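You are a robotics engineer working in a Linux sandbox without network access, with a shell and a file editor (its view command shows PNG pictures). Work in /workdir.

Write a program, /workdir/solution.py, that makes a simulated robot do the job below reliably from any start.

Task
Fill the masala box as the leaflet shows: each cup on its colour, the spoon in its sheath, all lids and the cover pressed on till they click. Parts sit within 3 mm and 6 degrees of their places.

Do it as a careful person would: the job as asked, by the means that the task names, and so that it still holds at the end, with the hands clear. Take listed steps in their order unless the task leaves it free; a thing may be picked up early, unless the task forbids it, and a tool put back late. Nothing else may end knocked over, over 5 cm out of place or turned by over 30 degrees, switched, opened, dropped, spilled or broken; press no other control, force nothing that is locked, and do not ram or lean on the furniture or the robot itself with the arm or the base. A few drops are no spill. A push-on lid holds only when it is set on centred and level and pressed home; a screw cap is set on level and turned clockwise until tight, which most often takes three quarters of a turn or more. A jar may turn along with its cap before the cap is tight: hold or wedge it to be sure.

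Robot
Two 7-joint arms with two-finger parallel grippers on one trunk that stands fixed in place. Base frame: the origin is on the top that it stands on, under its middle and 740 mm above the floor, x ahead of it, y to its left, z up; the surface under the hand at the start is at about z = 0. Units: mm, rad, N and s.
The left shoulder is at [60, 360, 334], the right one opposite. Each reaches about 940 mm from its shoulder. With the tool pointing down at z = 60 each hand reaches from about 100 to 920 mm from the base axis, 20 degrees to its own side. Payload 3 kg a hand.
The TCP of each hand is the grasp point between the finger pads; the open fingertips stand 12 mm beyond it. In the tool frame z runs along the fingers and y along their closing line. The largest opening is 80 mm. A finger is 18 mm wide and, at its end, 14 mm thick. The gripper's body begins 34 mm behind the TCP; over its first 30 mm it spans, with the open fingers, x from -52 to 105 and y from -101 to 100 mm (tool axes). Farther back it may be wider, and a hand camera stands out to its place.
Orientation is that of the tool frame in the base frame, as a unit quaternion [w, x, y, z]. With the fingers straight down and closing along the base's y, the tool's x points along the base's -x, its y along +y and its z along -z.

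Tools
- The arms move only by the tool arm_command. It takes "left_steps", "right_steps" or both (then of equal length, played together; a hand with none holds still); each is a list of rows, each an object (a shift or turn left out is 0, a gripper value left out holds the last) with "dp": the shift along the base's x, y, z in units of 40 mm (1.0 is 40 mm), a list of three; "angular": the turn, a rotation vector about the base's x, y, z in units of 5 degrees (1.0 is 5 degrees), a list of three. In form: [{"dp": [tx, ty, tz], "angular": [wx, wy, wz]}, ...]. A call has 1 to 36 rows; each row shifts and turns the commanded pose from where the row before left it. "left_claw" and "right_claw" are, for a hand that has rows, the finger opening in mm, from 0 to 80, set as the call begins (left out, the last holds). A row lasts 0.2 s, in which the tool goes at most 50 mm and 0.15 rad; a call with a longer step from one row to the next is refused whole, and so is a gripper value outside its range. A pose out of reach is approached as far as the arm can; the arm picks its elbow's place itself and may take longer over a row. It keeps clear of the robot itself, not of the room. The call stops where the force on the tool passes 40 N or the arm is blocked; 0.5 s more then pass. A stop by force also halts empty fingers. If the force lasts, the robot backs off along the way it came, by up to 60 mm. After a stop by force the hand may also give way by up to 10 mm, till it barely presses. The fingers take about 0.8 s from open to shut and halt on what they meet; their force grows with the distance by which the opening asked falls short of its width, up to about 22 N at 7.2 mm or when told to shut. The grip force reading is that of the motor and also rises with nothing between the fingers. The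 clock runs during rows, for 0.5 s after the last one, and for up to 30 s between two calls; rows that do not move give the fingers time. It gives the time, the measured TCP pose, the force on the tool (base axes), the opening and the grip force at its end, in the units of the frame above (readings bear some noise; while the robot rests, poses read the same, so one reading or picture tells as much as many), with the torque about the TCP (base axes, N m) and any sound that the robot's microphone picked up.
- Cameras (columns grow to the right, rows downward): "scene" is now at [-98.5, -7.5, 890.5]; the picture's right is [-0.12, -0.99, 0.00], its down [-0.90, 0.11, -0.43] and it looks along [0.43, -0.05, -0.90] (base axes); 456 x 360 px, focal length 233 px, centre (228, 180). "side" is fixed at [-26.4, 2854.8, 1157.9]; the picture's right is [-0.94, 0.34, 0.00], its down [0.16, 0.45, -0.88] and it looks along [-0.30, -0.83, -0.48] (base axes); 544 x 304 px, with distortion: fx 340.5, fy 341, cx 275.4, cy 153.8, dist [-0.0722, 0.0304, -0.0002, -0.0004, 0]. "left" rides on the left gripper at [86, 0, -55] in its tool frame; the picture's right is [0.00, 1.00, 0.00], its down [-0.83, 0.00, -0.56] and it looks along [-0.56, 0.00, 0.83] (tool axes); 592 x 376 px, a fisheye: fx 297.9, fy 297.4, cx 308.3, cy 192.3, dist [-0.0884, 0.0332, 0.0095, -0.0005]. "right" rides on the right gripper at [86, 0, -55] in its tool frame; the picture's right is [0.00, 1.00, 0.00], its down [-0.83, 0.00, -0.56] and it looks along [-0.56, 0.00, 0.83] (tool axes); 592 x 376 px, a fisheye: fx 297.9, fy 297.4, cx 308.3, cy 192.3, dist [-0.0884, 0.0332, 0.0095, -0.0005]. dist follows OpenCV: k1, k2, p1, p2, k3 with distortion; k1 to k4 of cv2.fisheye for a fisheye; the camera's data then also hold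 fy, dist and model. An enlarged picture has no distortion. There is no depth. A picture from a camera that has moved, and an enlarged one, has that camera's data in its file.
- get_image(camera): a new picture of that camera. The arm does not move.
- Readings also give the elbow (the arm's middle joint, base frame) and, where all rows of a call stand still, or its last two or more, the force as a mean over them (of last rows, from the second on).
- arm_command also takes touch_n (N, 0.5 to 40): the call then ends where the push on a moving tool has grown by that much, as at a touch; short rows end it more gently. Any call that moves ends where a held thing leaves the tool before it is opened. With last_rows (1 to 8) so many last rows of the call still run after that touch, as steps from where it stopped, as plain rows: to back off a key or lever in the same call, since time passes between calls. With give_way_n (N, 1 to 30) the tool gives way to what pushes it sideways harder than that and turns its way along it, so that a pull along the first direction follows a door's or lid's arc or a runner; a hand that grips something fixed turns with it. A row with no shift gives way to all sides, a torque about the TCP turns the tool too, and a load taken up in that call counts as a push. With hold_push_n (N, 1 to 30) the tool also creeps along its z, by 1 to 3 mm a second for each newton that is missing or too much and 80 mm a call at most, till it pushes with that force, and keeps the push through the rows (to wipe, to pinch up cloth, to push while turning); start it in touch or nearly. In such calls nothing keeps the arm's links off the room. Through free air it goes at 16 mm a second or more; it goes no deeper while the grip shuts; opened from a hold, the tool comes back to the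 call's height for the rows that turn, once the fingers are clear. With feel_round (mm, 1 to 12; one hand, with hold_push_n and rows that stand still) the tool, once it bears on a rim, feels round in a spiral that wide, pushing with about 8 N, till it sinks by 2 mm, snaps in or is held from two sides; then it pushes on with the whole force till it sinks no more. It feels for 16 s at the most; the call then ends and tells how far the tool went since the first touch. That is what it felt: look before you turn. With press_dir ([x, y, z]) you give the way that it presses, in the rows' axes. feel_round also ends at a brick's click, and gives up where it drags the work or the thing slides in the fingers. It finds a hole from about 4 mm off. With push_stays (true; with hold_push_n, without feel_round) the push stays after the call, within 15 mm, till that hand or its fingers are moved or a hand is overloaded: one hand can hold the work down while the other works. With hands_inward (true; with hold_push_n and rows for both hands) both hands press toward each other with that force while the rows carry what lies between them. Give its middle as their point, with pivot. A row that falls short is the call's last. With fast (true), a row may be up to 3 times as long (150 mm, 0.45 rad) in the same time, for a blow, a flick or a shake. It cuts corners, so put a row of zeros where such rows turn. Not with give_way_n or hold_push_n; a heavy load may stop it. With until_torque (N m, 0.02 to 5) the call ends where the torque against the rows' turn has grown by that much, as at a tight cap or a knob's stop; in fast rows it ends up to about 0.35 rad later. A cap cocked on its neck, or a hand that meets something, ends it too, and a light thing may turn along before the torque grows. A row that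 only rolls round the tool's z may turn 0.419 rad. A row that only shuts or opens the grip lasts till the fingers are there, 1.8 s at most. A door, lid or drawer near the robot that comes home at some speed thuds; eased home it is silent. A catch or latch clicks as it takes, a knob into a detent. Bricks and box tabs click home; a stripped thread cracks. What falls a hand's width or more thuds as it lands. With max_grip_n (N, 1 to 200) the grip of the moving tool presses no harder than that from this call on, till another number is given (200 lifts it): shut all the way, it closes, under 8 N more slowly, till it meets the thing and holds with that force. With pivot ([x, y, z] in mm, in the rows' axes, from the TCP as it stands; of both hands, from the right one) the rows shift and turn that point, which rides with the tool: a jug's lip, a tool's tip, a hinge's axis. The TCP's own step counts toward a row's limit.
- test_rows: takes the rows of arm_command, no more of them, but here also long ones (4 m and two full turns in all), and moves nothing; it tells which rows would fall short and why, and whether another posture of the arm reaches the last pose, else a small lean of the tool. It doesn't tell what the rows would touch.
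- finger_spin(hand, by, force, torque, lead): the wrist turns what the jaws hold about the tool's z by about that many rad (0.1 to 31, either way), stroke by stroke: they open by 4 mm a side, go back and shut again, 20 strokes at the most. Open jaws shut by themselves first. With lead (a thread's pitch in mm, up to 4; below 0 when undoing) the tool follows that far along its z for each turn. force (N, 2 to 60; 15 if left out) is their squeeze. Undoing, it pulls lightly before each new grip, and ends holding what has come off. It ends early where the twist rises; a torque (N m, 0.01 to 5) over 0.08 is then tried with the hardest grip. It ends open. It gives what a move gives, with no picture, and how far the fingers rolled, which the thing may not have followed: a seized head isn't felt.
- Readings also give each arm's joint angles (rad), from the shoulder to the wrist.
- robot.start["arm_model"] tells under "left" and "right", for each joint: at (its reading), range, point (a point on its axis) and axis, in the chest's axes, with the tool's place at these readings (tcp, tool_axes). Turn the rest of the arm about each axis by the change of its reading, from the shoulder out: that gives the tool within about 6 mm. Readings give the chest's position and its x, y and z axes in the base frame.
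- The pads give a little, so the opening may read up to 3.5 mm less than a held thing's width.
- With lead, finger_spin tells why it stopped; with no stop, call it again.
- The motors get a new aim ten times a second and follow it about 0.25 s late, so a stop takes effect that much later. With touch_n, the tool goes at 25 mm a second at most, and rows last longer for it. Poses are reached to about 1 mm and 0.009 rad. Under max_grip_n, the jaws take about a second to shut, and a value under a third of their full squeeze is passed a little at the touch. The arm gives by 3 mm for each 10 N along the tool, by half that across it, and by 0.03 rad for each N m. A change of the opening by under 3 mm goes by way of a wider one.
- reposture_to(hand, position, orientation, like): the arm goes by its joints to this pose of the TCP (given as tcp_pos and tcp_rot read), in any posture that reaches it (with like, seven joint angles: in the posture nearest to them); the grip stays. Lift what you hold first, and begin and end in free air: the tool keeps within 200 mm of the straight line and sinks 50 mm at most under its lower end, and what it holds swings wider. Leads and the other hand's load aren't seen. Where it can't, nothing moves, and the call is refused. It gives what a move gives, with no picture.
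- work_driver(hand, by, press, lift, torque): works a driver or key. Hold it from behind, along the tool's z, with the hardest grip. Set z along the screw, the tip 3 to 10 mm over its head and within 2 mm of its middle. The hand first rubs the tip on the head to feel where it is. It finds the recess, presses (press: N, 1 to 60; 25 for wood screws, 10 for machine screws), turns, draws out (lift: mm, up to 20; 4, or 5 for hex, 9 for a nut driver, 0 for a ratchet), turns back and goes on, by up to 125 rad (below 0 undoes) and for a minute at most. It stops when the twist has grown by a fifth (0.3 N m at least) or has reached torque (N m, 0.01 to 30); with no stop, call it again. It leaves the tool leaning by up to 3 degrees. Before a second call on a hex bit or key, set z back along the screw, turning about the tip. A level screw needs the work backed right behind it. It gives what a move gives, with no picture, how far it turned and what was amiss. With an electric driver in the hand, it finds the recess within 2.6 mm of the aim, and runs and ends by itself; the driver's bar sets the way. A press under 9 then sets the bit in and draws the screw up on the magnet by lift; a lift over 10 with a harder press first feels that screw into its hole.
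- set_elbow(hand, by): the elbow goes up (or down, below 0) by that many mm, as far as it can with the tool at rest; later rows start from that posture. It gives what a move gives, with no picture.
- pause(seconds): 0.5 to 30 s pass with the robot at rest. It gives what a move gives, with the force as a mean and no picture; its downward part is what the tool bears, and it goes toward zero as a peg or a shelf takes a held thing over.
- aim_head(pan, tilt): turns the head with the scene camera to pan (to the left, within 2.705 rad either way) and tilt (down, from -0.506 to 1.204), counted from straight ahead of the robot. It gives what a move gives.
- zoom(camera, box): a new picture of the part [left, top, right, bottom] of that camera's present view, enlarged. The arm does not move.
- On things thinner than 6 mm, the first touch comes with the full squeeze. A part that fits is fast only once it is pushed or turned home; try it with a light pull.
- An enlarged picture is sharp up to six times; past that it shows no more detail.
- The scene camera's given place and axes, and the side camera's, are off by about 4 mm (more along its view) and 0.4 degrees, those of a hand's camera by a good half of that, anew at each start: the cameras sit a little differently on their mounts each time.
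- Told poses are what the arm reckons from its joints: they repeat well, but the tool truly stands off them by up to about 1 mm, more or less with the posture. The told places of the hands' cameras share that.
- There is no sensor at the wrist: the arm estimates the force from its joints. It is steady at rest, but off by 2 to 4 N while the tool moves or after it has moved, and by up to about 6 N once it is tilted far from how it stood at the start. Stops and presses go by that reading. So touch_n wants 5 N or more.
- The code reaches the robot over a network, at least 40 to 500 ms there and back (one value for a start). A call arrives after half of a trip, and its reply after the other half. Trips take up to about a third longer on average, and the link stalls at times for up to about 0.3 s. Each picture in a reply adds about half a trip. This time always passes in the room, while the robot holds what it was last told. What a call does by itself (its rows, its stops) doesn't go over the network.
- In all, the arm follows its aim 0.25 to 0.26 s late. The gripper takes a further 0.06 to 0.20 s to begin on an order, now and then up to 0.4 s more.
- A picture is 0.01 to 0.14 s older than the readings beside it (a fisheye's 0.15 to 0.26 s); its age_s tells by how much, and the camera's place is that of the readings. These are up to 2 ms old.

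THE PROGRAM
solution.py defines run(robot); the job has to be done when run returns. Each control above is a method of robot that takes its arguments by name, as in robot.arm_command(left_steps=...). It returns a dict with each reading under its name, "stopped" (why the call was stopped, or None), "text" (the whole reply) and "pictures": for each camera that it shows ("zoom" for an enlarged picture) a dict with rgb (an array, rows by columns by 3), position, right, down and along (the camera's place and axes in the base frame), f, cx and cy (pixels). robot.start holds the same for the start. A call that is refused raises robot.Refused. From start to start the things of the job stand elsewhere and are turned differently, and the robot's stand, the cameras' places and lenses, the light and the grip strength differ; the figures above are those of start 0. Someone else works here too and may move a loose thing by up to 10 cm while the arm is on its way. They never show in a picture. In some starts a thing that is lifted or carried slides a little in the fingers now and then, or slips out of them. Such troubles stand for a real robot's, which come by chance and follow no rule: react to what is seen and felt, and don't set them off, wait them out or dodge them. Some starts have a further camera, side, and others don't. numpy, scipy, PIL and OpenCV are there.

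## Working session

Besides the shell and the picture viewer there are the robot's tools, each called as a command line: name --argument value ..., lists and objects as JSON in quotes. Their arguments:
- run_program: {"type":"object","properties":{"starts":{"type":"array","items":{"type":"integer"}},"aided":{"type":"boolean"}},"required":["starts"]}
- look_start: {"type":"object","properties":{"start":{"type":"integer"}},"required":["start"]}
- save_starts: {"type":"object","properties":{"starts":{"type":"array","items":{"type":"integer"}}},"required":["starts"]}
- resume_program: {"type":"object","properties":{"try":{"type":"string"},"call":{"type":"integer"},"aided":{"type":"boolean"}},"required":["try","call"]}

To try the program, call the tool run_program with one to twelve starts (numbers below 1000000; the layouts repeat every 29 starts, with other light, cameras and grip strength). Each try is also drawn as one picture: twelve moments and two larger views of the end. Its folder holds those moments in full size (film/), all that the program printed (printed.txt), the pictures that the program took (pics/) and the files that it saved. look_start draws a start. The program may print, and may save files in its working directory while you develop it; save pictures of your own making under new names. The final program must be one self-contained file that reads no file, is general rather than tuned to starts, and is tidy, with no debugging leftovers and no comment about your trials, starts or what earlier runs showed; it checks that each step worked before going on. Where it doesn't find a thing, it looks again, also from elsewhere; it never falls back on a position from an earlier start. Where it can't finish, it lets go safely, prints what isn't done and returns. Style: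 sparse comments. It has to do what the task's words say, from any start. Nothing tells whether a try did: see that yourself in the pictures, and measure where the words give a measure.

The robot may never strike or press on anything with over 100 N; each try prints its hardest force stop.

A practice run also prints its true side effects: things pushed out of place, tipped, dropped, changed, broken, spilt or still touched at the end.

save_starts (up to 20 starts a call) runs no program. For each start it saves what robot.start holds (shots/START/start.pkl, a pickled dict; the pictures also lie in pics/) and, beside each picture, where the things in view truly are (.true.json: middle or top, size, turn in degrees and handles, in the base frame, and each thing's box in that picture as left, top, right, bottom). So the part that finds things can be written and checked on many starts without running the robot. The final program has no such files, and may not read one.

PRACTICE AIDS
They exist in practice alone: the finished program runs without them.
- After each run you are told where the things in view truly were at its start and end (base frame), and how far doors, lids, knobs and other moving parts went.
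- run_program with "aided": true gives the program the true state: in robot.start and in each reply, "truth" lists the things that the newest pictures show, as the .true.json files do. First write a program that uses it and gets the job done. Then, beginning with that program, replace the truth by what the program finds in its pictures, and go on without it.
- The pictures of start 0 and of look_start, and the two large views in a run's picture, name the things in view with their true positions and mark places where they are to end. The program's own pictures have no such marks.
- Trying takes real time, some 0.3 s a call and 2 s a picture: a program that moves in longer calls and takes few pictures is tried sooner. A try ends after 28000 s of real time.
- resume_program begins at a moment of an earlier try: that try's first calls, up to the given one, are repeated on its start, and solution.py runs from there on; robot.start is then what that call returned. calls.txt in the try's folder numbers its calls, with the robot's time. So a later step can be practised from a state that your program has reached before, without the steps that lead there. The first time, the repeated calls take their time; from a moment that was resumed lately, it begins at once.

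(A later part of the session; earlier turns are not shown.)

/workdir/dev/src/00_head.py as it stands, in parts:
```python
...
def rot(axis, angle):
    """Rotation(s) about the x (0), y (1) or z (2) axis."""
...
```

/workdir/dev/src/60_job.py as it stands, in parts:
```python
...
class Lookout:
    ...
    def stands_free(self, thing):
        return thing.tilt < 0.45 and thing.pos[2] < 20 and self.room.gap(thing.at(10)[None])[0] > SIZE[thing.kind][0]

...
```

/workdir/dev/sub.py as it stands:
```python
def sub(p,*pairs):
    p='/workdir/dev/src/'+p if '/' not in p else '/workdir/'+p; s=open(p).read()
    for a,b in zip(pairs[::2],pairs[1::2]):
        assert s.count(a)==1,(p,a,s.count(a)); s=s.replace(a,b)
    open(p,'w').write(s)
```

```bash
cd /workdir/dev/src; sed -n 1,300p 60_job.py
```

```text
# ---------------------------------------------------------------- keeping track of the things

SURVEY = {"left": ((500, 350), (250, 350), (250, 100), (500, 100)),
          "right": ((500, -150), (250, -150), (250, -400), (250, -620), (500, -620), (500, -400))}
SURVEY_SHIFTS = ((0, 0), (90, 120), (-70, -90))
SMALL = ("cup", "lid", "capped")


class Lookout:
    """Finds and measures the things."""

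    def __init__(self, robot):
        self.room = Room()
        self.rig = Rig(robot, self.room)
        self.eyes = Eyes(self.rig)
        self.seated, self.capped = [], []
        self.stowed = self.surveyed = False

    def one(self, kind):
        things = self.room.all(kind)
        if not things:
            raise Missing(f"no {kind} is to be seen")
        return things[0]

    def cup(self, spice):
        for thing in self.room.things:
            if thing.spice == spice:
                return thing
        raise Missing(f"the {spice} cup is not to be seen")

    def sightings(self, arm, view, kinds, known=()):
        """(camera's place, thing) pairs from a wide view; small things not yet well known get an enlarged picture."""
        finders = {"box": partial(boxes, seated=self.seated), "cover": covers, "holder": holders}
        seen = [(view.origin, thing) for kind in kinds if kind in finders for thing in finders[kind](view)]
        small = [kind for kind in kinds if kind in SMALL]
        for thing in small_things(view, small) if small else ():
            near = [t.score for _, t in known if t.kind in SMALL and apart(t.at(20), thing.at(20)) < 25]
            if max(near, default=0) < 0.7 and len(near) < 3:
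                close = self.eyes.past_load(arm, self.eyes.close(arm, thing.hull()))
                thing = identify(close, thing, small)
                if thing.score > 0.48:
                    seen.append((close.origin, replace(thing, tint=filling(view, thing))))
        return seen

    def survey(self):
        """Looks over the whole table, and again from other places while something is missing."""
        left = [spice for spice in SEATS if spice not in self.seated]
        unlidded = [spice for spice in left if spice not in self.capped]
        wanted = {"box": 1, "cover": 1, "holder": int(not self.stowed), "cup": len(unlidded), "lid": len(unlidded),
                  "capped": len(left) - len(unlidded)}
        floor, seen = False, []
        for shift in SURVEY_SHIFTS:
            for arm in self.rig.arms:
                for aim in SURVEY[arm.name]:
                    try:
                        self.rig.go(arm, outlooks(np.r_[np.add(aim, shift), 0]))
                    except NoWay:
                        continue
                    view = self.eyes.wide(arm)
                    floor = floor | floor_seen(view)
                    seen += self.sightings(arm, view, [kind for kind in wanted if wanted[kind]], seen)
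            self.take_stock(seen, unlidded)
            map_room(floor, self.room)
            if all(len(self.room.all(kind)) >= count for kind, count in wanted.items()):
                break
        self.surveyed = True

    def take_stock(self, seen, unlidded):
        def best(kinds, spacing):
            return best_of([pair for pair in seen if pair[1].kind in kinds], spacing)

        box, cover = best(["box"], 150)[:1], best(["cover"], 150)[:1]
        small = [t for t in best(SMALL, 40) if all(apart(t.pos, b.pos) > 110 for b in box)]
        cups = name_cups([t for t in small if t.kind == "cup"], unlidded)
        lids = [t for t in small if t.kind == "lid"][:len(unlidded)]
        capped = [replace(t, spice=spice) for t, spice in zip((t for t in small if t.kind == "capped"),
                                                              (s for s in self.capped if s not in self.seated))]
        things = box + cover + cups + lids + capped
        holder = [h for h in best(["holder"], 30) if all(apart(h.pos, t.pos) > SIZE[t.kind][0] for t in things)][:1]
        self.room.things = things + (holder or self.room.all("holder"))
        if not self.stowed:
            self.room.things += [replace(h, kind="spoon") for h in self.room.all("holder")]

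    def calibrate(self, arm):
        """Learns how the hand's camera is mounted by turning it over the box."""
        box, shots = self.one("box"), []
        self.rig.go(arm, poses_over(box))
        tcp, axes = self.rig.pose(arm)
        roll = self.rig.joints(arm)[6]
        for goal in np.clip(roll, arm.low[6] + 1.5, arm.high[6] - 1.5) + np.array([1.2, 0, -1.2]):
            turned = axes @ rot(2, (goal - roll) * arm.sign[6])
            self.rig.slide(arm, [(tcp, 25)], turned)
            shots.append((self.eyes.close(arm, box.hull()), self.rig.pose(arm)[1]))
        mount, found = mount_error(shots, fit_box(shots[1][0], box, (), [10, 10, 6, 0, 0, 0.1]))
        if found.score < 0.45:
            raise Lost("the box is not where it was seen")
        arm.mount, box.pos, box.axes = mount, found.pos, found.axes

    def measure(self, view, berth):
        """The thing that a berth is fixed to, if it is near where it is thought to be."""
        thing = berth.on
        if thing.kind == "spot":
            points = thing.pos + np.vstack([ring(r, 0, 24) for r in (10, 22, 34)])
            points = points[view.shows(points)]
            return thing if np.sum(~np.any(floor_kinds(view.colour(points)), 0)) < 30 else None
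        if thing.fallen:
            found = fit_fallen(view, thing, 4, 40)
            return found if found.score > 0.3 else None
        if thing.kind == "box":
            return measure_box(view, thing, self.seated, berth.offset)
        if thing.kind in ("holder", "spoon"):
            return measure_holder(view, thing)
        if thing.kind == "cup":
            found = fit(view, thing, [5, 5, 0.4 + 3 * thing.tilt, 0, 0, 0])
            return found if found.score > 0.45 and apart(found.pos, thing.pos) < 5 else None
        found = settle(view, thing, 10)
        return found if found.score > 0.52 else None

    def measure_load(self, arm, view):
        tcp, axes = self.rig.pose(arm)
        load = arm.load.carried(tcp, axes)
        leeway = np.array([3, 2, 1.5, 0.05, 0.1, 0.05] if load.kind == "spoon" else [4, 1.5, 4, 0.04, 0.2, 0.04])
        shape = (ALL_ROUND if load.fallen else SHAPES)[load.kind]
        found = fit(view, load, leeway, shape, axes, 24)
        if found.score < 0.55:
            shifted = fit(view, load, 2.5 * leeway, shape, axes, 80)
            found = shifted if shifted.score > found.score + 0.1 else found
        if found.score < 0.3:
            raise Trouble(f"the {load.kind} does not sit well in the hand")
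        arm.load = found.seen_from(tcp, axes)

    def sight(self, arm, berth):
        """Measures a berth, and the load with it, in one picture."""
        held = [arm.load.carried(*self.rig.pose(arm)).hull()] if arm.load else []
        view = self.eyes.close(arm, np.vstack([berth.outskirts(), *held]))
        if arm.load and grip_for(arm.load) is not HANDLE_GRIP:
            self.measure_load(arm, view)
        found = self.measure(self.eyes.past_load(arm, view), berth)
        if found:
            berth.on.pos, berth.on.axes = found.pos, found.axes
        return bool(found)

    def look_down(self, point, arm):
        """Brings this arm's camera over a point, or else the other's, from a new side each time; gives the arm."""
        for last in (False, True):
            try:
                self.rig.failed.append(self.rig.go(arm, outlooks(point * [1, 1, 0], 300)))
                return arm
            except NoWay:
                if last:
                    raise
                arm = self.rig.other(arm)

    def search(self, arm, thing):
        """Looks round for a thing that is no longer where it was."""
        arm = self.look_down(thing.pos, arm)
        kinds = ["holder"] if thing.kind == "spoon" else ["cup", "lid"] if thing.kind in ("cup", "lid") else [thing.kind]
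        known = [(None, replace(t, score=1)) for t in self.room.things if t is not thing and t.kind in SMALL]
        found = [t for _, t in self.sightings(arm, self.eyes.wide(arm), kinds, known)
                 if t.kind == thing.kind.replace("spoon", "holder") and apart(t.pos, thing.pos) < 150
                 and (t.kind != "cup" or tint_gap(t.tint, thing.spice) < 0.4)]
        if not found:
            raise Lost(f"the {thing.kind} is not where it was seen")
        best = max(found, key=lambda t: t.score)
        for moved in [thing] + (self.room.all("holder") if thing.kind == "spoon" else []):
            moved.pos, moved.axes = best.pos, best.axes

    def find_fallen(self, dropped):
        """Looks under the place where a thing fell, at odd places round it and in the box."""
        arm = self.look_down(dropped.pos, self.rig.handiest(outlooks(dropped.pos * [1, 1, 0], 300)))
        box, found = self.one("box"), []
        spots = [dropped.at(15), *odd_places(self.eyes.wide(arm), self.room, dropped.pos)]
        if apart(dropped.pos, box.pos) < 170:
            spots += list(place(np.array(list(SEATS.values())), box.pos, box.axes))
        for spot in map(self.room.under, spots):
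            view = self.eyes.close(arm, spot + 20 * UP + ring(SIZE[dropped.kind][0] + 35, 0, 8))
            found += [thing for thing in any_way_up(unexplained(view, self.room.things), dropped.kind, spot)
                      if self.room.gap(thing.hull(), skip=self.room.things).mean() > 0]
            if any(thing.score > 0.56 for thing in found):
                break
        found = [replace(thing, score=thing.score - apart(thing.pos, dropped.pos) / 3000) for thing in found]
        return max((thing for thing in found if thing.score > 0.31), key=lambda t: t.score, default=None)

    def stands_free(self, thing):
        return thing.tilt < 0.45 and thing.pos[2] < 20 and self.room.gap(thing.at(10)[None])[0] > SIZE[thing.kind][0]

    def inspect(self, arm, cup):
        """Measures a cup aslant, as its tilt does not show from straight above."""
        for _ in range(4):
            outlook = self.rig.go(arm, slant_outlooks(cup))
            view = self.eyes.past_load(arm, self.eyes.close(arm, cup.hull()))
            found = max((settle(view, cup, leeway) for leeway in (5, 10)), key=lambda t: t.score)
            if found.score < 0.5 or tint_gap(filling(view, found), cup.spice) > 0.45:
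                self.rig.failed.append(outlook)
                self.search(arm, cup)
                continue
            cup.pos, cup.axes, cup.score = found.pos, found.axes, found.score
            if between(view.origin - cup.pos, cup.axis) > 0.4:
                return
        raise Lost(f"the {cup.spice} cup cannot be made out")

    def sits(self, arm, thing, berth):
        """Looks whether what was let go sits in its place."""
        view = self.eyes.close(arm, np.vstack([thing.hull(), berth.on.hull()]))
        box = fit_box(view.without([thing.hull()]), berth.on, self.seated, [8, 8, 0.5, 0, 0, 0.15])
        if box.score > 0.3:
            berth.on.pos, berth.on.axes = box.pos, box.axes
        shape = raised(LID_TOP, LID_ON_CUP * UP) if thing.kind == "capped" else SHAPES["bowl"]
        found = fit(view, replace(thing, pos=berth.foot), [5, 5, 0.3, 0.12, 0.12, 0.1], shape)
        thing.score = found.score
        return found.score > 0.35 and apart(found.at(40), berth.foot) < 4.5 and found.tilt < 0.1

    def free_spots(self, radius):
        """Flat, free places between the arms, the roomiest first."""
        points = self.room.floor
        size = int(2 * radius / FLOOR_STEP) + 1
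        flat = np.abs(points - self.room.under(points))[..., 2] < 2
        points = self.room.under(points[cv2.erode(flat.astype(np.uint8), np.ones((size, size))) > 0])
        room = self.room.gap(points + 10 * UP) - radius
        worth = np.minimum(room, 70) - 0.25 * np.linalg.norm((points[:, :2] - [330, 0]) * [1, 0.6], axis=1)
        worth[(room < 15) | (apart(points, np.array([-10, 0, 0])) < 200) | (points[:, 1] > 420)] = -np.inf
        while np.isfinite(worth.max(initial=-np.inf)):
            spot = points[np.argmax(worth)]
            worth[apart(points, spot) < 50] = -np.inf
            yield Thing("spot", spot)


# ---------------------------------------------------------------- handling the things

TOUCH = 8.0


class Handler(Lookout):
    """Picks things up, sets them down and presses them on."""

    taken_from = None

    def pick_berth(self, thing):
        if thing.kind == "cover":
            return Berth(thing, back=(0, 0, -105))
        if any(apart(box.pos, thing.pos) < 100 for box in self.room.all("box")):
            return Berth(thing, lift=82, back=(-28, 0, -25))
        return Berth(thing)

    def effort(self, arm, hold, berth):
        found = berth.suits(hold) and self.rig.postures(arm, berth.ways(hold), grip_for(hold)[0], berth.skip, 0, 1)
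        return found[0][0] if found else np.inf

    def choose(self, things, onward, awkward=False):
        """The easiest arm, hold and thing; onward(arm, hold) tells the effort of what follows."""
        best = (np.inf, None, None, None)
        for hold, cost in holds(things[0].kind, awkward):
            for arm in self.rig.arms:
                rest = cost + onward(arm, hold) if cost < best[0] else np.inf
                for thing in things:
                    if rest < best[0]:
                        total = rest + self.effort(arm, hold, self.pick_berth(thing))
                        best = min(best, (total, arm, hold, thing), key=lambda option: option[0])
        return best[1:]

    def hover(self, arm, berth, hold=None):
        """Goes over a berth and looks; gives the way in."""
        for _ in range(5):
            planned = self.rig.go(arm, berth.ways(hold or arm.load), berth.skip)
            if not self.sight(arm, berth):
                if berth.on.kind == "spot" or berth.on.fallen:
                    raise NoWay(f"the {berth.on.kind} is not as it seemed")
                self.rig.failed.append(planned)
                (self.inspect if berth.on.kind == "cup" else self.search)(arm, berth.on)
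                continue
            way = berth.way(hold or arm.load, planned.axes)
            if np.linalg.norm(way.end - planned.end) < 15 and np.abs(way.axes - planned.axes).max() < 0.25:
                if self.rig.hand_gap(way.end, way.axes, arm.opening, None, berth.skip)[0] > 0 and self.rig.reaches(arm, way):
                    return way
                self.rig.failed.append(way)
        raise Trouble(f"no way in to the {berth.on.kind} was found")

    def lower(self, arm, way, beyond):
        """Goes through the gate and on until it touches; tells how far short of the end that is."""
        axis = unit(way.gate - way.end)
        if self.rig.slide(arm, [(way.gate, 15)], way.axes):
            self.rig.failed.append(way)
            raise Trouble(f"the {arm.name} hand was stopped on its way in")
        self.rig.slide(arm, [(way.gate, 5), (way.end + 10 * axis, 5), (way.end - beyond * axis, 2)], way.axes, touch_n=TOUCH)
        return (self.rig.pose(arm)[0] - way.end) @ axis

    def rise(self, arm, way):
        self.rig.slide(arm, [(self.rig.pose(arm)[0] + way.gate - way.end, 10), (way.start, 20)])

    def pick(self, arm, hold, thing):
        opening, width, force = grip_for(hold)
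        if abs(arm.opening - opening) > 2:
            self.rig.grip(arm, opening)
        for _ in range(3):
            way = self.hover(arm, self.pick_berth(thing), hold)
            if self.lower(arm, way, 0) > 2.5:
                self.rig.failed.append(way)
            elif abs(self.rig.grip(arm, 0, force) - width) < 2.5:
                self.room.things.remove(thing)
                self.taken_from = self.taken_from if thing.fallen else replace(thing, kind="spot")
```

```bash
cd /workdir/dev/src; sed -n 300,570p 60_job.py
```

```text
                self.taken_from = self.taken_from if thing.fallen else replace(thing, kind="spot")
                arm.load = squared(thing.seen_from(*self.rig.pose(arm)))
                return self.rise(arm, way)
            else:
                self.rig.grip(arm, opening)
            self.rise(arm, way)
        raise Trouble(f"the {thing.kind} was missed")

    def release(self, arm, way):
        thing, arm.load = arm.load.carried(*self.rig.pose(arm)), None
        self.rig.grip(arm, np.clip(arm.opening + 10, 26, 80))
        self.rise(arm, way)
        return thing

    def spoon_berths(self, arm):
        """The holder; for a spoon that is held by its handle also free places where it can be taken at a slant."""
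        holder, lay = self.one("holder"), grip_for(arm.load) is HANDLE_GRIP
        for yaw in YAWS[np.argsort(np.abs(YAWS))]:
            yield Berth(replace(holder, axes=rot(2, yaw)), 12 * UP * lay, 32, pitches=(-50, 66))
        for spot, axes in product(islice(self.free_spots(33), 4 * lay), rot(2, YAWS) @ rot(1, -np.pi / 2)):
            bed = Berth(Thing("spot", spot.pos + 4 * UP - 29 * axes[:, 2], axes, fallen=True))
            if min(self.effort(arm, hold, bed) for hold, cost in holds("spoon", True) if not cost) < 5:
                yield bed

    def put_down(self, arm):
        kind = arm.load.kind
        if kind == "spoon":
            berths = self.spoon_berths(arm)
        elif kind == "cover":
            berths = [Berth(self.taken_from)]
        else:
            berths = (Berth(spot, lift=40, back=(-20, 0, -55)) for spot in self.free_spots(SIZE[kind][0] + 3))
        for berth in islice((berth for berth in berths if self.effort(arm, arm.load, berth) < 8), 6):
            try:
                way = self.hover(arm, berth)
            except NoWay:
                continue
            if self.lower(arm, way, BOARD_TOP + 2) < (3 if berth.on.kind == "holder" else BOARD_TOP + 3):
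                thing = self.release(arm, way)
                self.rig.dropped = thing if thing.fallen and thing.tilt > 0.2 else None
                return self.room.things.append(thing)
            self.rise(arm, way)
        raise NoWay(f"there is no place to put the {kind} down")

    def fetch(self, things, onward):
        """Picks up one of the things in a hold that suits what follows, by way of a free spot if need be."""
        kind = things[0].kind
        for _ in range(3):
            arm, hold, thing = self.choose(things, onward)
            if arm:
                self.pick(arm, hold, thing)
                return arm
            self.shift(things)
            things = self.room.all(kind)[-1:]
        raise NoWay(f"the {kind} cannot be taken to its place")

    def shift(self, things):
        """Moves one of the things to a place that is easier to reach."""
        for awkward in (False, True):
            arm, hold, thing = self.choose(things, lambda arm, hold: 0, awkward)
            if arm:
                self.pick(arm, hold, thing)
                return self.put_down(arm)
        raise NoWay(f"the {things[0].kind} is out of reach")

    def stand_up(self, thing):
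        """Moves a fallen thing to a free place; where it is hemmed in, its nearest neighbour instead."""
        if any(self.choose([thing], lambda arm, hold: 0, awkward)[0] for awkward in (False, True)):
            return self.shift([thing])
        near = [t for t in self.room.things if t.kind in ("cup", "lid") and not t.fallen and apart(t.pos, thing.at(20)) < 130]
        if not near or thing.score < 0.4:
            raise NoWay(f"the {thing.kind} is out of reach")
        self.shift([min(near, key=lambda t: apart(t.pos, thing.at(20)))])
        self.rig.dropped = self.rig.dropped or thing

    def retrieve(self):
        """Looks for what was dropped and, unless it stands free, stands it up in a free place."""
        box, self.surveyed = self.one("box"), False
        inside = [Thing("capped", SEATS[spice]) for spice in self.seated] + [Thing("spoon", SHEATH)] * self.stowed
        self.room.things += [thing.carried(box.pos, box.axes) for thing in inside]
        for _ in range(8):
            self.room.things = [thing for thing in self.room.things if not thing.fallen]
            try:
                thing = self.find_fallen(self.rig.dropped)
                if thing and thing.kind != "spoon" and self.stands_free(thing):
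                    break
                if thing:
                    self.room.things.append(thing)
                    self.stand_up(thing)
            except Trouble as trouble:
                print(f"picking up what fell: {trouble}")
                self.clear_hands()
            if not self.rig.dropped:
                break
        self.rig.dropped = None

    def press_on(self, arm, berth, force):
        """Sets the held lid or cover on and presses till it clicks."""
        self.rig.clicked = False
        for _ in range(3):
            way = self.hover(arm, berth)
            short = self.lower(arm, way, 4)
            if not self.rig.clicked and self.rig.state["stopped"] and short < 5:
                self.rig.slide(arm, [(way.end - (3 + 0.3 * force) * berth.on.axis, 1.5)], way.axes, touch_n=force)
            if self.rig.clicked:
                return way
            self.rise(arm, way)
            if berth.on.kind == "cup":
                self.inspect(arm, berth.on)
        raise Trouble(f"the {arm.load.kind} did not click")

    def set_in(self, arm, berth):
        """Lowers the load into its seat or sheath and lets go."""
        for _ in range(4):
            way = self.hover(arm, berth)
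            short = self.lower(arm, way, 1.5)
            for options in ({}, {"feel_round": 3}):
                if 2.5 < short < (8 if arm.load.kind == "capped" else 21):
                    self.rig.stay(arm, 6, hold_push_n=6, press_dir=[0, 0, -1], **options)
                    short = self.rig.pose(arm)[0][2] - way.end[2]
            if short < 2.5:
                return self.release(arm, way)
            self.rise(arm, way)
        raise Trouble(f"the {arm.load.kind} did not go into its place")

    def leave(self, arm, thing, berth):
        """Makes sure that what was let go is in its place."""
        if not self.sits(arm, thing, berth):
            self.rig.go(arm, outlooks(berth.foot, 250))
            if not self.sits(arm, thing, berth):
                self.rig.dropped = thing
                raise Lost(f"the {thing.kind} does not sit in its place")

    def clear_hands(self):
        for arm in self.rig.arms:
            tcp, axes = self.rig.pose(arm)
            if arm.load is None and arm.opening < 20:
                self.rig.grip(arm, 26)
            if tcp[2] < 140:
                self.rig.slide(arm, [(tcp + 25 * UP, 10), (np.r_[tcp[:2], 150], 20)])
            if arm.load:
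                self.put_down(arm)

    def let_go(self):
        """Sets whatever is still held down right where it is."""
        for arm in self.rig.arms:
            if arm.load:
                tcp, axes = self.rig.pose(arm)
                end = tcp - arm.load.carried(tcp, axes).pos[2] * UP
                way = Approach(axes, tcp, end + 90 * UP, end)
                self.lower(arm, way, 2)
                self.release(arm, way)


# ---------------------------------------------------------------- the job

class Job(Handler):
    def prepare(self):
        for arm in self.rig.arms:
            try:
                if arm.mount is None:
                    self.calibrate(arm)
            except NoWay as trouble:
                print(f"the {arm.name} camera's mount is taken as told: {trouble}")

    def stow_spoon(self):
        berth = Berth(self.one("box"), SHEATH, 32)
        try:
            arm = self.fetch([self.one("spoon")], partial(self.effort, berth=berth))
        except Trouble:
            # A spoon that is not in its holder may lie beside it.
            self.rig.dropped = self.rig.dropped or replace(self.one("holder"), kind="spoon")
            raise
        try:
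            spoon = self.set_in(arm, berth)
        except Slipped:
            if apart(self.rig.dropped.pos, berth.foot) > 4:
                raise
            spoon, self.rig.dropped = self.rig.dropped, None
            self.clear_hands()
        self.leave(arm, spoon, berth)
        self.stowed = True

    def fill(self, spice):
        seat = Berth(self.one("box"), SEATS[spice], 82, (-28, 0, -25), (-20, 35))
        arm = None if spice in self.capped else self.cap(spice, seat)
        arm = arm or self.fetch([self.cup(spice)], partial(self.effort, berth=seat))
        self.leave(arm, self.set_in(arm, seat), seat)
        self.seated.append(spice)

    def cap(self, spice, seat):
        """Presses a lid on the cup; gives the arm if it can go on to the seat with the same hold."""
        def berth():
            return Berth(self.cup(spice), LID_ON_CUP * UP, back=(-8, 0, -70), pitches=(-5, 55))

        def onward(arm, hold):
            effort = self.effort(arm, hold, berth())
            as_cup = replace(hold, kind="capped", pos=hold.at(-LID_ON_CUP))
            return effort + (effort < np.inf and min(self.effort(arm, as_cup, seat), 4))

        self.one("lid")
        self.inspect(self.rig.handiest(slant_outlooks(self.cup(spice))), self.cup(spice))
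        if all(self.effort(arm, hold, berth()) == np.inf for hold, _ in holds("lid") for arm in self.rig.arms):
            self.shift([self.cup(spice)])
        arm = self.fetch(self.room.all("lid"), onward)
        try:
            way = self.press_on(arm, berth(), 13)
        finally:
            # A lid that slips just over its cup may click on by itself.
            if self.rig.clicked:
                self.capped.append(spice)
                self.room.things.remove(self.cup(spice))
                self.rig.dropped = None
        arm.load = replace(arm.load, kind="capped", pos=arm.load.at(-LID_ON_CUP), spice=spice)
        self.rise(arm, way)
        if self.effort(arm, arm.load, seat) < 6:
            return arm
        self.put_down(arm)

    def close(self):
        berth = Berth(self.one("box"), COVER_ON_BOX * UP, 30, (0, 0, -60), (-5, 20))
        arm = self.fetch([self.one("cover")], partial(self.effort, berth=berth))
        try:
            self.release(arm, self.press_on(arm, berth, 18))
        except Slipped:
            if not self.rig.clicked:
                raise

    def attempt(self, name, step):
        """Runs a step, again and again after clearing the hands and looking anew."""
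        missing = 0
        for tries in range(10):
            try:
                if tries:
                    self.clear_hands()
                if self.rig.dropped:
                    self.retrieve()
                if not self.surveyed:
                    self.survey()
                step()
                return True
            except Trouble as trouble:
                print(f"{name}: {trouble}")
                self.surveyed &= not isinstance(trouble, Lost) and tries == 0
                missing += isinstance(trouble, Missing)
                if missing > 1:
                    break
        return False

    def finish(self):
        for move in (self.clear_hands, self.let_go, *(partial(self.rig.park, arm) for arm in self.rig.arms)):
            try:
                move()
            except Trouble as trouble:
                print(f"while clearing the hands: {trouble}")


def run(robot):
    job = Job(robot)
    steps = [("cameras checked", job.prepare), ("spoon in its sheath", job.stow_spoon),
             *((f"{spice} cup capped and seated", partial(job.fill, spice)) for spice in SEATS),
             ("cover pressed on", job.close)]
    while steps and job.attempt(*steps[0]):
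        steps.pop(0)
    job.finish()
    print("Not done: " + "; ".join(name for name, _ in steps) if steps else "The masala box is filled and closed.")
```

```bash
cd /workdir; cat dev/e6.py; cat dev/sub.py; cat dev/inject.py; cat dev/debug.py; cat dev/rep.sh dev/rec.sh; ls runs | tail -30
```

```text
import sys; sys.path.insert(0,'/workdir/dev')
from sub import sub
sub('25_fallen.py',
'"spoon": (-90,)}','"spoon": (0, -90)}',
'floor[2] + 4 if kind == "spoon" else under','floor[2] + 4 * bool(tilt) if kind == "spoon" else under',
'''    """Fits a lying spoon that has rolled by so much; it is told as if it had not."""''',
'''    """Fits a spoon that has rolled by so much; one that lies is told as if it had not."""''',
'''axes=found.axes @ rot(2, -roll), score''','''axes=found.axes @ rot(2, -roll * (spoon.tilt > 1)), score''')
sub('60_job.py',
'''        holder = self.one("holder")
        for yaw in YAWS[np.argsort(np.abs(YAWS))]:
            yield Berth(replace(holder, axes=rot(2, yaw)), 12 * UP * arm.load.fallen, 32, pitches=(-50, 66))
        for spot, axes in product(islice(self.free_spots(33), 4 * arm.load.fallen), rot(2, YAWS) @ rot(1, -np.pi / 2)):
''','''        holder, lay = self.one("holder"), grip_for(arm.load) is HANDLE_GRIP
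        for yaw in YAWS[np.argsort(np.abs(YAWS))]:
            yield Berth(replace(holder, axes=rot(2, yaw)), 12 * UP * lay, 32, pitches=(-50, 66))
        for spot, axes in product(islice(self.free_spots(33), 4 * lay), rot(2, YAWS) @ rot(1, -np.pi / 2)):
''',
'''for a spoon that was picked off the floor also''','''for a spoon that is held by its handle also''',
'''if thing and self.stands_free(thing):''','''if thing and thing.kind != "spoon" and self.stands_free(thing):''',
'''        return max((thing for thing in found if thing.score > 0.33), key=lambda t: t.score, default=None)
''','''        found = [replace(thing, score=thing.score - apart(thing.pos, dropped.pos) / 3000) for thing in found]
        return max((thing for thing in found if thing.score > 0.31), key=lambda t: t.score, default=None)
''',
'''        if not near:
''','''        if not near or thing.score < 0.4:
''')
def sub(p,*pairs):
    p='/workdir/dev/src/'+p if '/' not in p else '/workdir/'+p; s=open(p).read()
    for a,b in zip(pairs[::2],pairs[1::2]):
        assert s.count(a)==1,(p,a,s.count(a)); s=s.replace(a,b)
    open(p,'w').write(s)
_PLAN = {}
_hover0 = Job.hover
def _hover2(self, arm, berth, hold=None):
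    load, rig, R = arm.load, self.rig, _LOG['R']
    tag = load and not load.fallen and berth.on.kind != 'spot' and _PLAN.pop((load.kind, len(self.seated)), None)
    if not tag: return _hover0(self, arm, berth, hold)
    now = np.radians(pitch_of(load)); box = self.one('box')
    if tag in ('near', 'gate'):
        way = _hover0(self, arm, berth, hold)
        if tag == 'gate': rig.slide(arm, [(way.gate, 15), (way.gate + (way.end - way.gate) * R.uniform(0, 0.6), 10)], way.axes)
        else: rig.slide(arm, [(rig.pose(arm)[0] + np.r_[R.uniform(-14, 14, 2), -R.uniform(0, 20 if load.kind == 'capped' else 45)], 20)])
    elif tag == 'here':
        tcp, axes = rig.pose(arm)
        rig.slide(arm, [(tcp + np.r_[R.uniform(-30, 30, 2), R.uniform(-10, 10)], 20)], turn(rot(2, R.uniform(0, 7))[:, 0] * R.uniform(0.1, 0.25)) @ axes)
    else:
        spots = list(islice(self.free_spots(45), 5))
        where = (spots[R.integers(len(spots))].pos + 135 * UP if tag == 'table' else
                 box.pos + rot(2, R.uniform(0, 7))[:, 0] * R.uniform(10, 170 if load.kind == 'cover' else 105) + 150 * UP)
        pitch = {'lid': R.uniform(85, 105), 'capped': R.uniform(45, 85), 'spoon': R.uniform(0, 10)}[load.kind] if tag == 'table' else 0
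        rig.go(arm, [pose_only(tool_down(yaw, now + np.radians(pitch)), where) for yaw in YAWS])
    _say('DROP', load.kind, tag, rig.pose(arm)[0])
    rig.grip(arm, 45); rig.call(arm, 'pause', seconds=2)
    if tag == 'gate': rig.slide(arm, [(rig.pose(arm)[0] + 20 * UP, 20)])
    rig.grip(arm, 0)
    raise Trouble('injection failed')
Job.hover = _hover2
_run1 = run
def run(robot):
    R = _LOG['R'] = np.random.default_rng(int(abs(robot.start['left_tcp_pos'][0]) * 100 + abs(robot.start['right_tcp_pos'][1]) * 77))
    k = R.permutation(7)
    _PLAN.update({('spoon', 0): R.choice(['table', 'table', 'gate']), ('lid', k[0]): 'table', ('lid', k[1]): R.choice(['near', 'near', 'gate']),
                  ('capped', k[2]): 'table', ('capped', max(k[3:5])): R.choice(['near', 'gate', 'box']), ('cover', 7): R.choice(['near', 'gate', 'box', 'box'])})
    _say('PLAN', {(a, int(b)): str(c) for (a, b), c in _PLAN.items()})
    _run1(robot)


# ================= dev only
import pickle as _pk, time as _tm, traceback as _tb
np.set_printoptions(precision=1, suppress=True, linewidth=200)
_LOG = dict(truth={}, n=0, shots=[], t0=_tm.time(), depth=0)
_NAMES = {'box': 'masala box', 'lid': 'cup lid', 'spoon': 'spice spoon', 'cover': 'window cover'}
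def _true(t):
    T = _LOG.get('last') or []
    name = _NAMES.get(t.kind, f'{t.spice} cup')
    h = 18.5 if t.kind == 'capped' else SIZE[t.kind][1] / 2
    c = [u for u in T if u['name'] == name]
    if not c: return ''
    u = min(c, key=lambda u: np.linalg.norm(t.at(h) - u['centre']))
    return f" err {t.at(h) - u['centre']} tilt {u['tilt']}" + (f" yaw {u['yaw'] + 90}" if t.kind in ('box', 'spoon') else '')
def _d(x):
    if isinstance(x, Thing): return f"<{x.kind}{' ' + x.spice if x.spice else ''} {x.pos} t{np.degrees(x.tilt):.1f}" + (f" y{np.degrees(np.arctan2(x.axes[1, 0], x.axes[0, 0])):.1f}" if x.kind in ('box', 'spoon') else '') + f" s{x.score:.2f}>"
    if isinstance(x, Arm): return x.name
    if isinstance(x, Berth): return 'B' + _d(x.on)
    if isinstance(x, Approach): return f"way {x.end} lean {np.degrees(between(x.axes[:, 2], -UP)):.0f} yaw {np.degrees(np.arctan2(-x.axes[1, 0], -x.axes[0, 0])):.0f}"
    if isinstance(x, (tuple, list)): return '(' + ', '.join(map(_d, x[:4])) + ')'
    if isinstance(x, (float, np.floating)): return f'{x:.1f}'
    if isinstance(x, (str, int, bool, np.bool_)) or x is None: return str(x)
    return '.'
_print = print
def _say(*a):
    with open('log.txt', 'a') as fh: _print(f"[{_LOG['n']:3d} {_LOG.get('t', 0):3.0f}]" + '  ' * _LOG['depth'], *a, file=fh)
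def print(*a):
    _say('PRINT', *a)
    if str(a[0]).startswith(('Not done', 'The masala', 'wall', 'Trace')): _print(*a)
class _Spy:
    def __init__(s, r): s.r, s.start, s.Refused = r, r.start, r.Refused
    def __getattr__(s, k):
        def f(**a):
            out = getattr(s.r, k)(**a)
            _LOG['n'] += 1; _LOG['t'] = out.get('time', _LOG.get('t'))
            if a.get('feel_round') or a.get('hold_push_n'): _say('!', {q: v for q, v in a.items() if 'steps' not in q}, [l[:200] for l in out['text'].split('\n') if not l.startswith(('left', 'right', 'chest', 'head', 'time', 'truth'))], [out[h[:-5] + 'tcp_pos'] for h in a if 'steps' in h])
            if out.get('truth') and out.get('pictures'): _LOG['last'] = out['truth']
            odd = [l for l in out['text'].split('\n') if l.startswith('heard') or 'reach' in l and 'every row is in' not in l]
            if out.get('stopped') or odd: _say('!', k, (out.get('stopped') or '').replace('the force on the tool changed by as much as was asked', 'TOUCH')[:(46 if 'changed by as' in (out.get('stopped') or '') else 250)], [o[:160] for o in odd])
            return out
        return f
def _wrap(cls, name, pre=False, post=True):
    f = getattr(cls, name)
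    def g(self, *a, **k):
        if pre: _say(name, _d(a))
        _LOG['depth'] += pre
        try: out = f(self, *a, **k)
        finally: _LOG['depth'] -= pre
        if post: _say(name, '->', _d(out), post(self, out, *a) if callable(post) else '')
        return out
    setattr(cls, name, g)
for _n in ('pick', 'put_down', 'search', 'press_on', 'set_in', 'fill', 'clear_hands', 'shift', 'retrieve', 'stand_up'): _wrap(Job, _n, True, False)
_wrap(Job, 'survey', True, lambda s, o: ''.join('\n        ' + _d(t) for t in s.room.things) + f' {s.room.right_wall} {s.room.back_wall} {np.array(s.room.leaflet)}')
_wrap(Job, 'calibrate', False, lambda s, o, arm: f'{arm.name} {arm.mount[:3]} {np.degrees(arm.mount[3:]) * 10}')
_wrap(Job, 'measure', False, lambda s, o, v, b: _true(o) if o else '')
_wrap(Job, 'measure_load', False, lambda s, o, arm, v: f'{arm.load.pos} ax {np.degrees(arm.load.axis[:2])} s{arm.load.score:.2f}' + _true(arm.load.carried(*s.rig.pose(arm))))
_wrap(Job, 'lower', False, lambda s, o, arm, way, *b: f"{_d(way)} off {s.rig.pose(arm)[0] - way.end} F {s.rig.read(arm, 'wrist_force')}")
_wrap(Job, 'choose', False, lambda s, o, *a: f'pitch {np.degrees(np.arctan2(o[1].axis[0], -o[1].axis[2])):.0f}' if o[0] else '')
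_wrap(Rig, 'grip', False)
_wrap(Job, 'find_fallen', False, lambda s, o, d: _true(replace(o or d, spice=d.spice or (s.capped or [0])[-1])) + (' FREE' if o and s.stands_free(o) else ''))
_wrap(Job, 'sits', False, lambda s, o, arm, t, b: f'{_d(t)} box' + _true(b.on))
_wrap(Job, 'inspect', False, lambda s, o, arm, t: f'{arm.name} {_d(t)}' + _true(t))
_call = Rig.call
def _call2(self, arm, control, **k):
    try: return _call(self, arm, control, **k)
    except NoWay as e:
        _say('REFUSED', arm.name, e, self.joints(arm).round(2).tolist(), np.round(k.get('like', 0), 2).tolist(), self.pose(arm)[0], np.array(k.get('position', 0))); raise
    except Lost as e:
        _say('SLIP', arm.name, control, self.pose(arm)[0]); raise
Rig.call = _call2
_reaches = Rig.reaches
def _reaches2(self, arm, way):
    ok = _reaches(self, arm, way)
    if not ok: _say('UNREACHED', arm.name, _d(way), self.joints(arm).round(2).tolist())
    return ok
Rig.reaches = _reaches2
def _keep(f):
    def g(self, arm, picture):
        v = f(self, arm, picture)
        if _KEEP:
            pic = dict(picture, rgb=cv2.imencode('.png', picture['rgb'])[1])
            with open('shots.pkl', 'ab') as fh:
                _pk.dump(dict(n=_LOG['n'], arm=arm.name, pic=pic, pose=self.rig.pose(arm), opening=arm.opening, mount=arm.mount, balance=self.balance[arm], load=arm.load and vars(arm.load), truth=_LOG.get('last'),
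                              things=[vars(t).copy() for t in self.rig.room.things], seated=list(_LOG['job'].seated)), fh)
        return v
    return g
_KEEP = True
Eyes.view = _keep(Eyes.view)
_init = Job.__init__
def _init2(self, robot): _init(self, robot); _LOG['job'] = self
Job.__init__ = _init2
_run = run
def run(robot):
    try: _run(_Spy(robot))
    except Exception: print(_tb.format_exc())
    print('wall %.0f cpu %.0f calls %d rss %d' % (_tm.time() - _LOG['t0'], _tm.process_time(), _LOG['n'], __import__('resource').getrusage(0).ru_maxrss / 1024))
#!/bin/bash
cd /workdir; grep -E "PRINT|SLIP|REFUSED|UNREACHED|sits -> False|DROP" runs/$1*/log.txt | grep -v "wall \|is filled" | sed -e 's/runs.[0-9]*_//' -e 's/.log.txt//' -e 's/  */ /g' -e 's/reposture_to was refused: it found no way there; nothing moved/noway/' | cut -c1-${W:-150}
#!/bin/bash
cd /workdir; for r in runs/$1*; do echo "== $r"; awk '/DROP/{on=1} /survey \(\)|fill \(/{on=0} on||/PRINT|hardest|limit/' $r/log.txt | grep -E "DROP|lower|PRINT|measure_load|find_f|sits|snap|limit" | grep -v "slipped out\|wall " | sed -e 's/  */ /g' -e 's/way \[[^]]*\]//' -e 's/ off .*//' -e 's/picking up what fell//' -e 's/measure_load -> None \[[^]]*\]/load/' -e 's/find_fallen ->/FF/' -e 's/cup capped and seated//' | cut -c1-${W:-120} | head -${N:-40}; done
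032_start509
032_start510
033_start501
033_start504
033_start506
033_start508
033_start509
033_start511
033_start512
033_start513
034_start3001
034_start3002
034_start3003
034_start3004
034_start3005
034_start3006
034_start3007
034_start3008
034_start3009
034_start3010
034_start3011
034_start3012
035_start501
035_start504
035_start506
035_start508
035_start509
035_start511
035_start512
035_start513
```

```bash
cd /workdir; cp -r dev/src dev/src_v10_standing; cat > dev/e7.py <<'E'
import sys; sys.path.insert(0,'/workdir/dev')
from sub import sub
sub('25_fallen.py',
'"spoon": (0, -90)}','"spoon": (-90,)}',
'floor[2] + 4 * bool(tilt) if kind == "spoon" else under','floor[2] + 4 if kind == "spoon" else under',
'''    """Fits a spoon that has rolled by so much; one that lies is told as if it had not."""''',
'''    """Fits a lying spoon that has rolled by so much; it is told as if it had not."""''',
'''axes=found.axes @ rot(2, -roll * (spoon.tilt > 1)), score''','''axes=found.axes @ rot(2, -roll), score''')
sub('60_job.py',
'''if thing and thing.kind != "spoon" and self.stands_free(thing):''','''if thing and self.stands_free(thing):''')
E
python dev/e7.py; dev/build.sh debug
```

```text
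1965 lines
```

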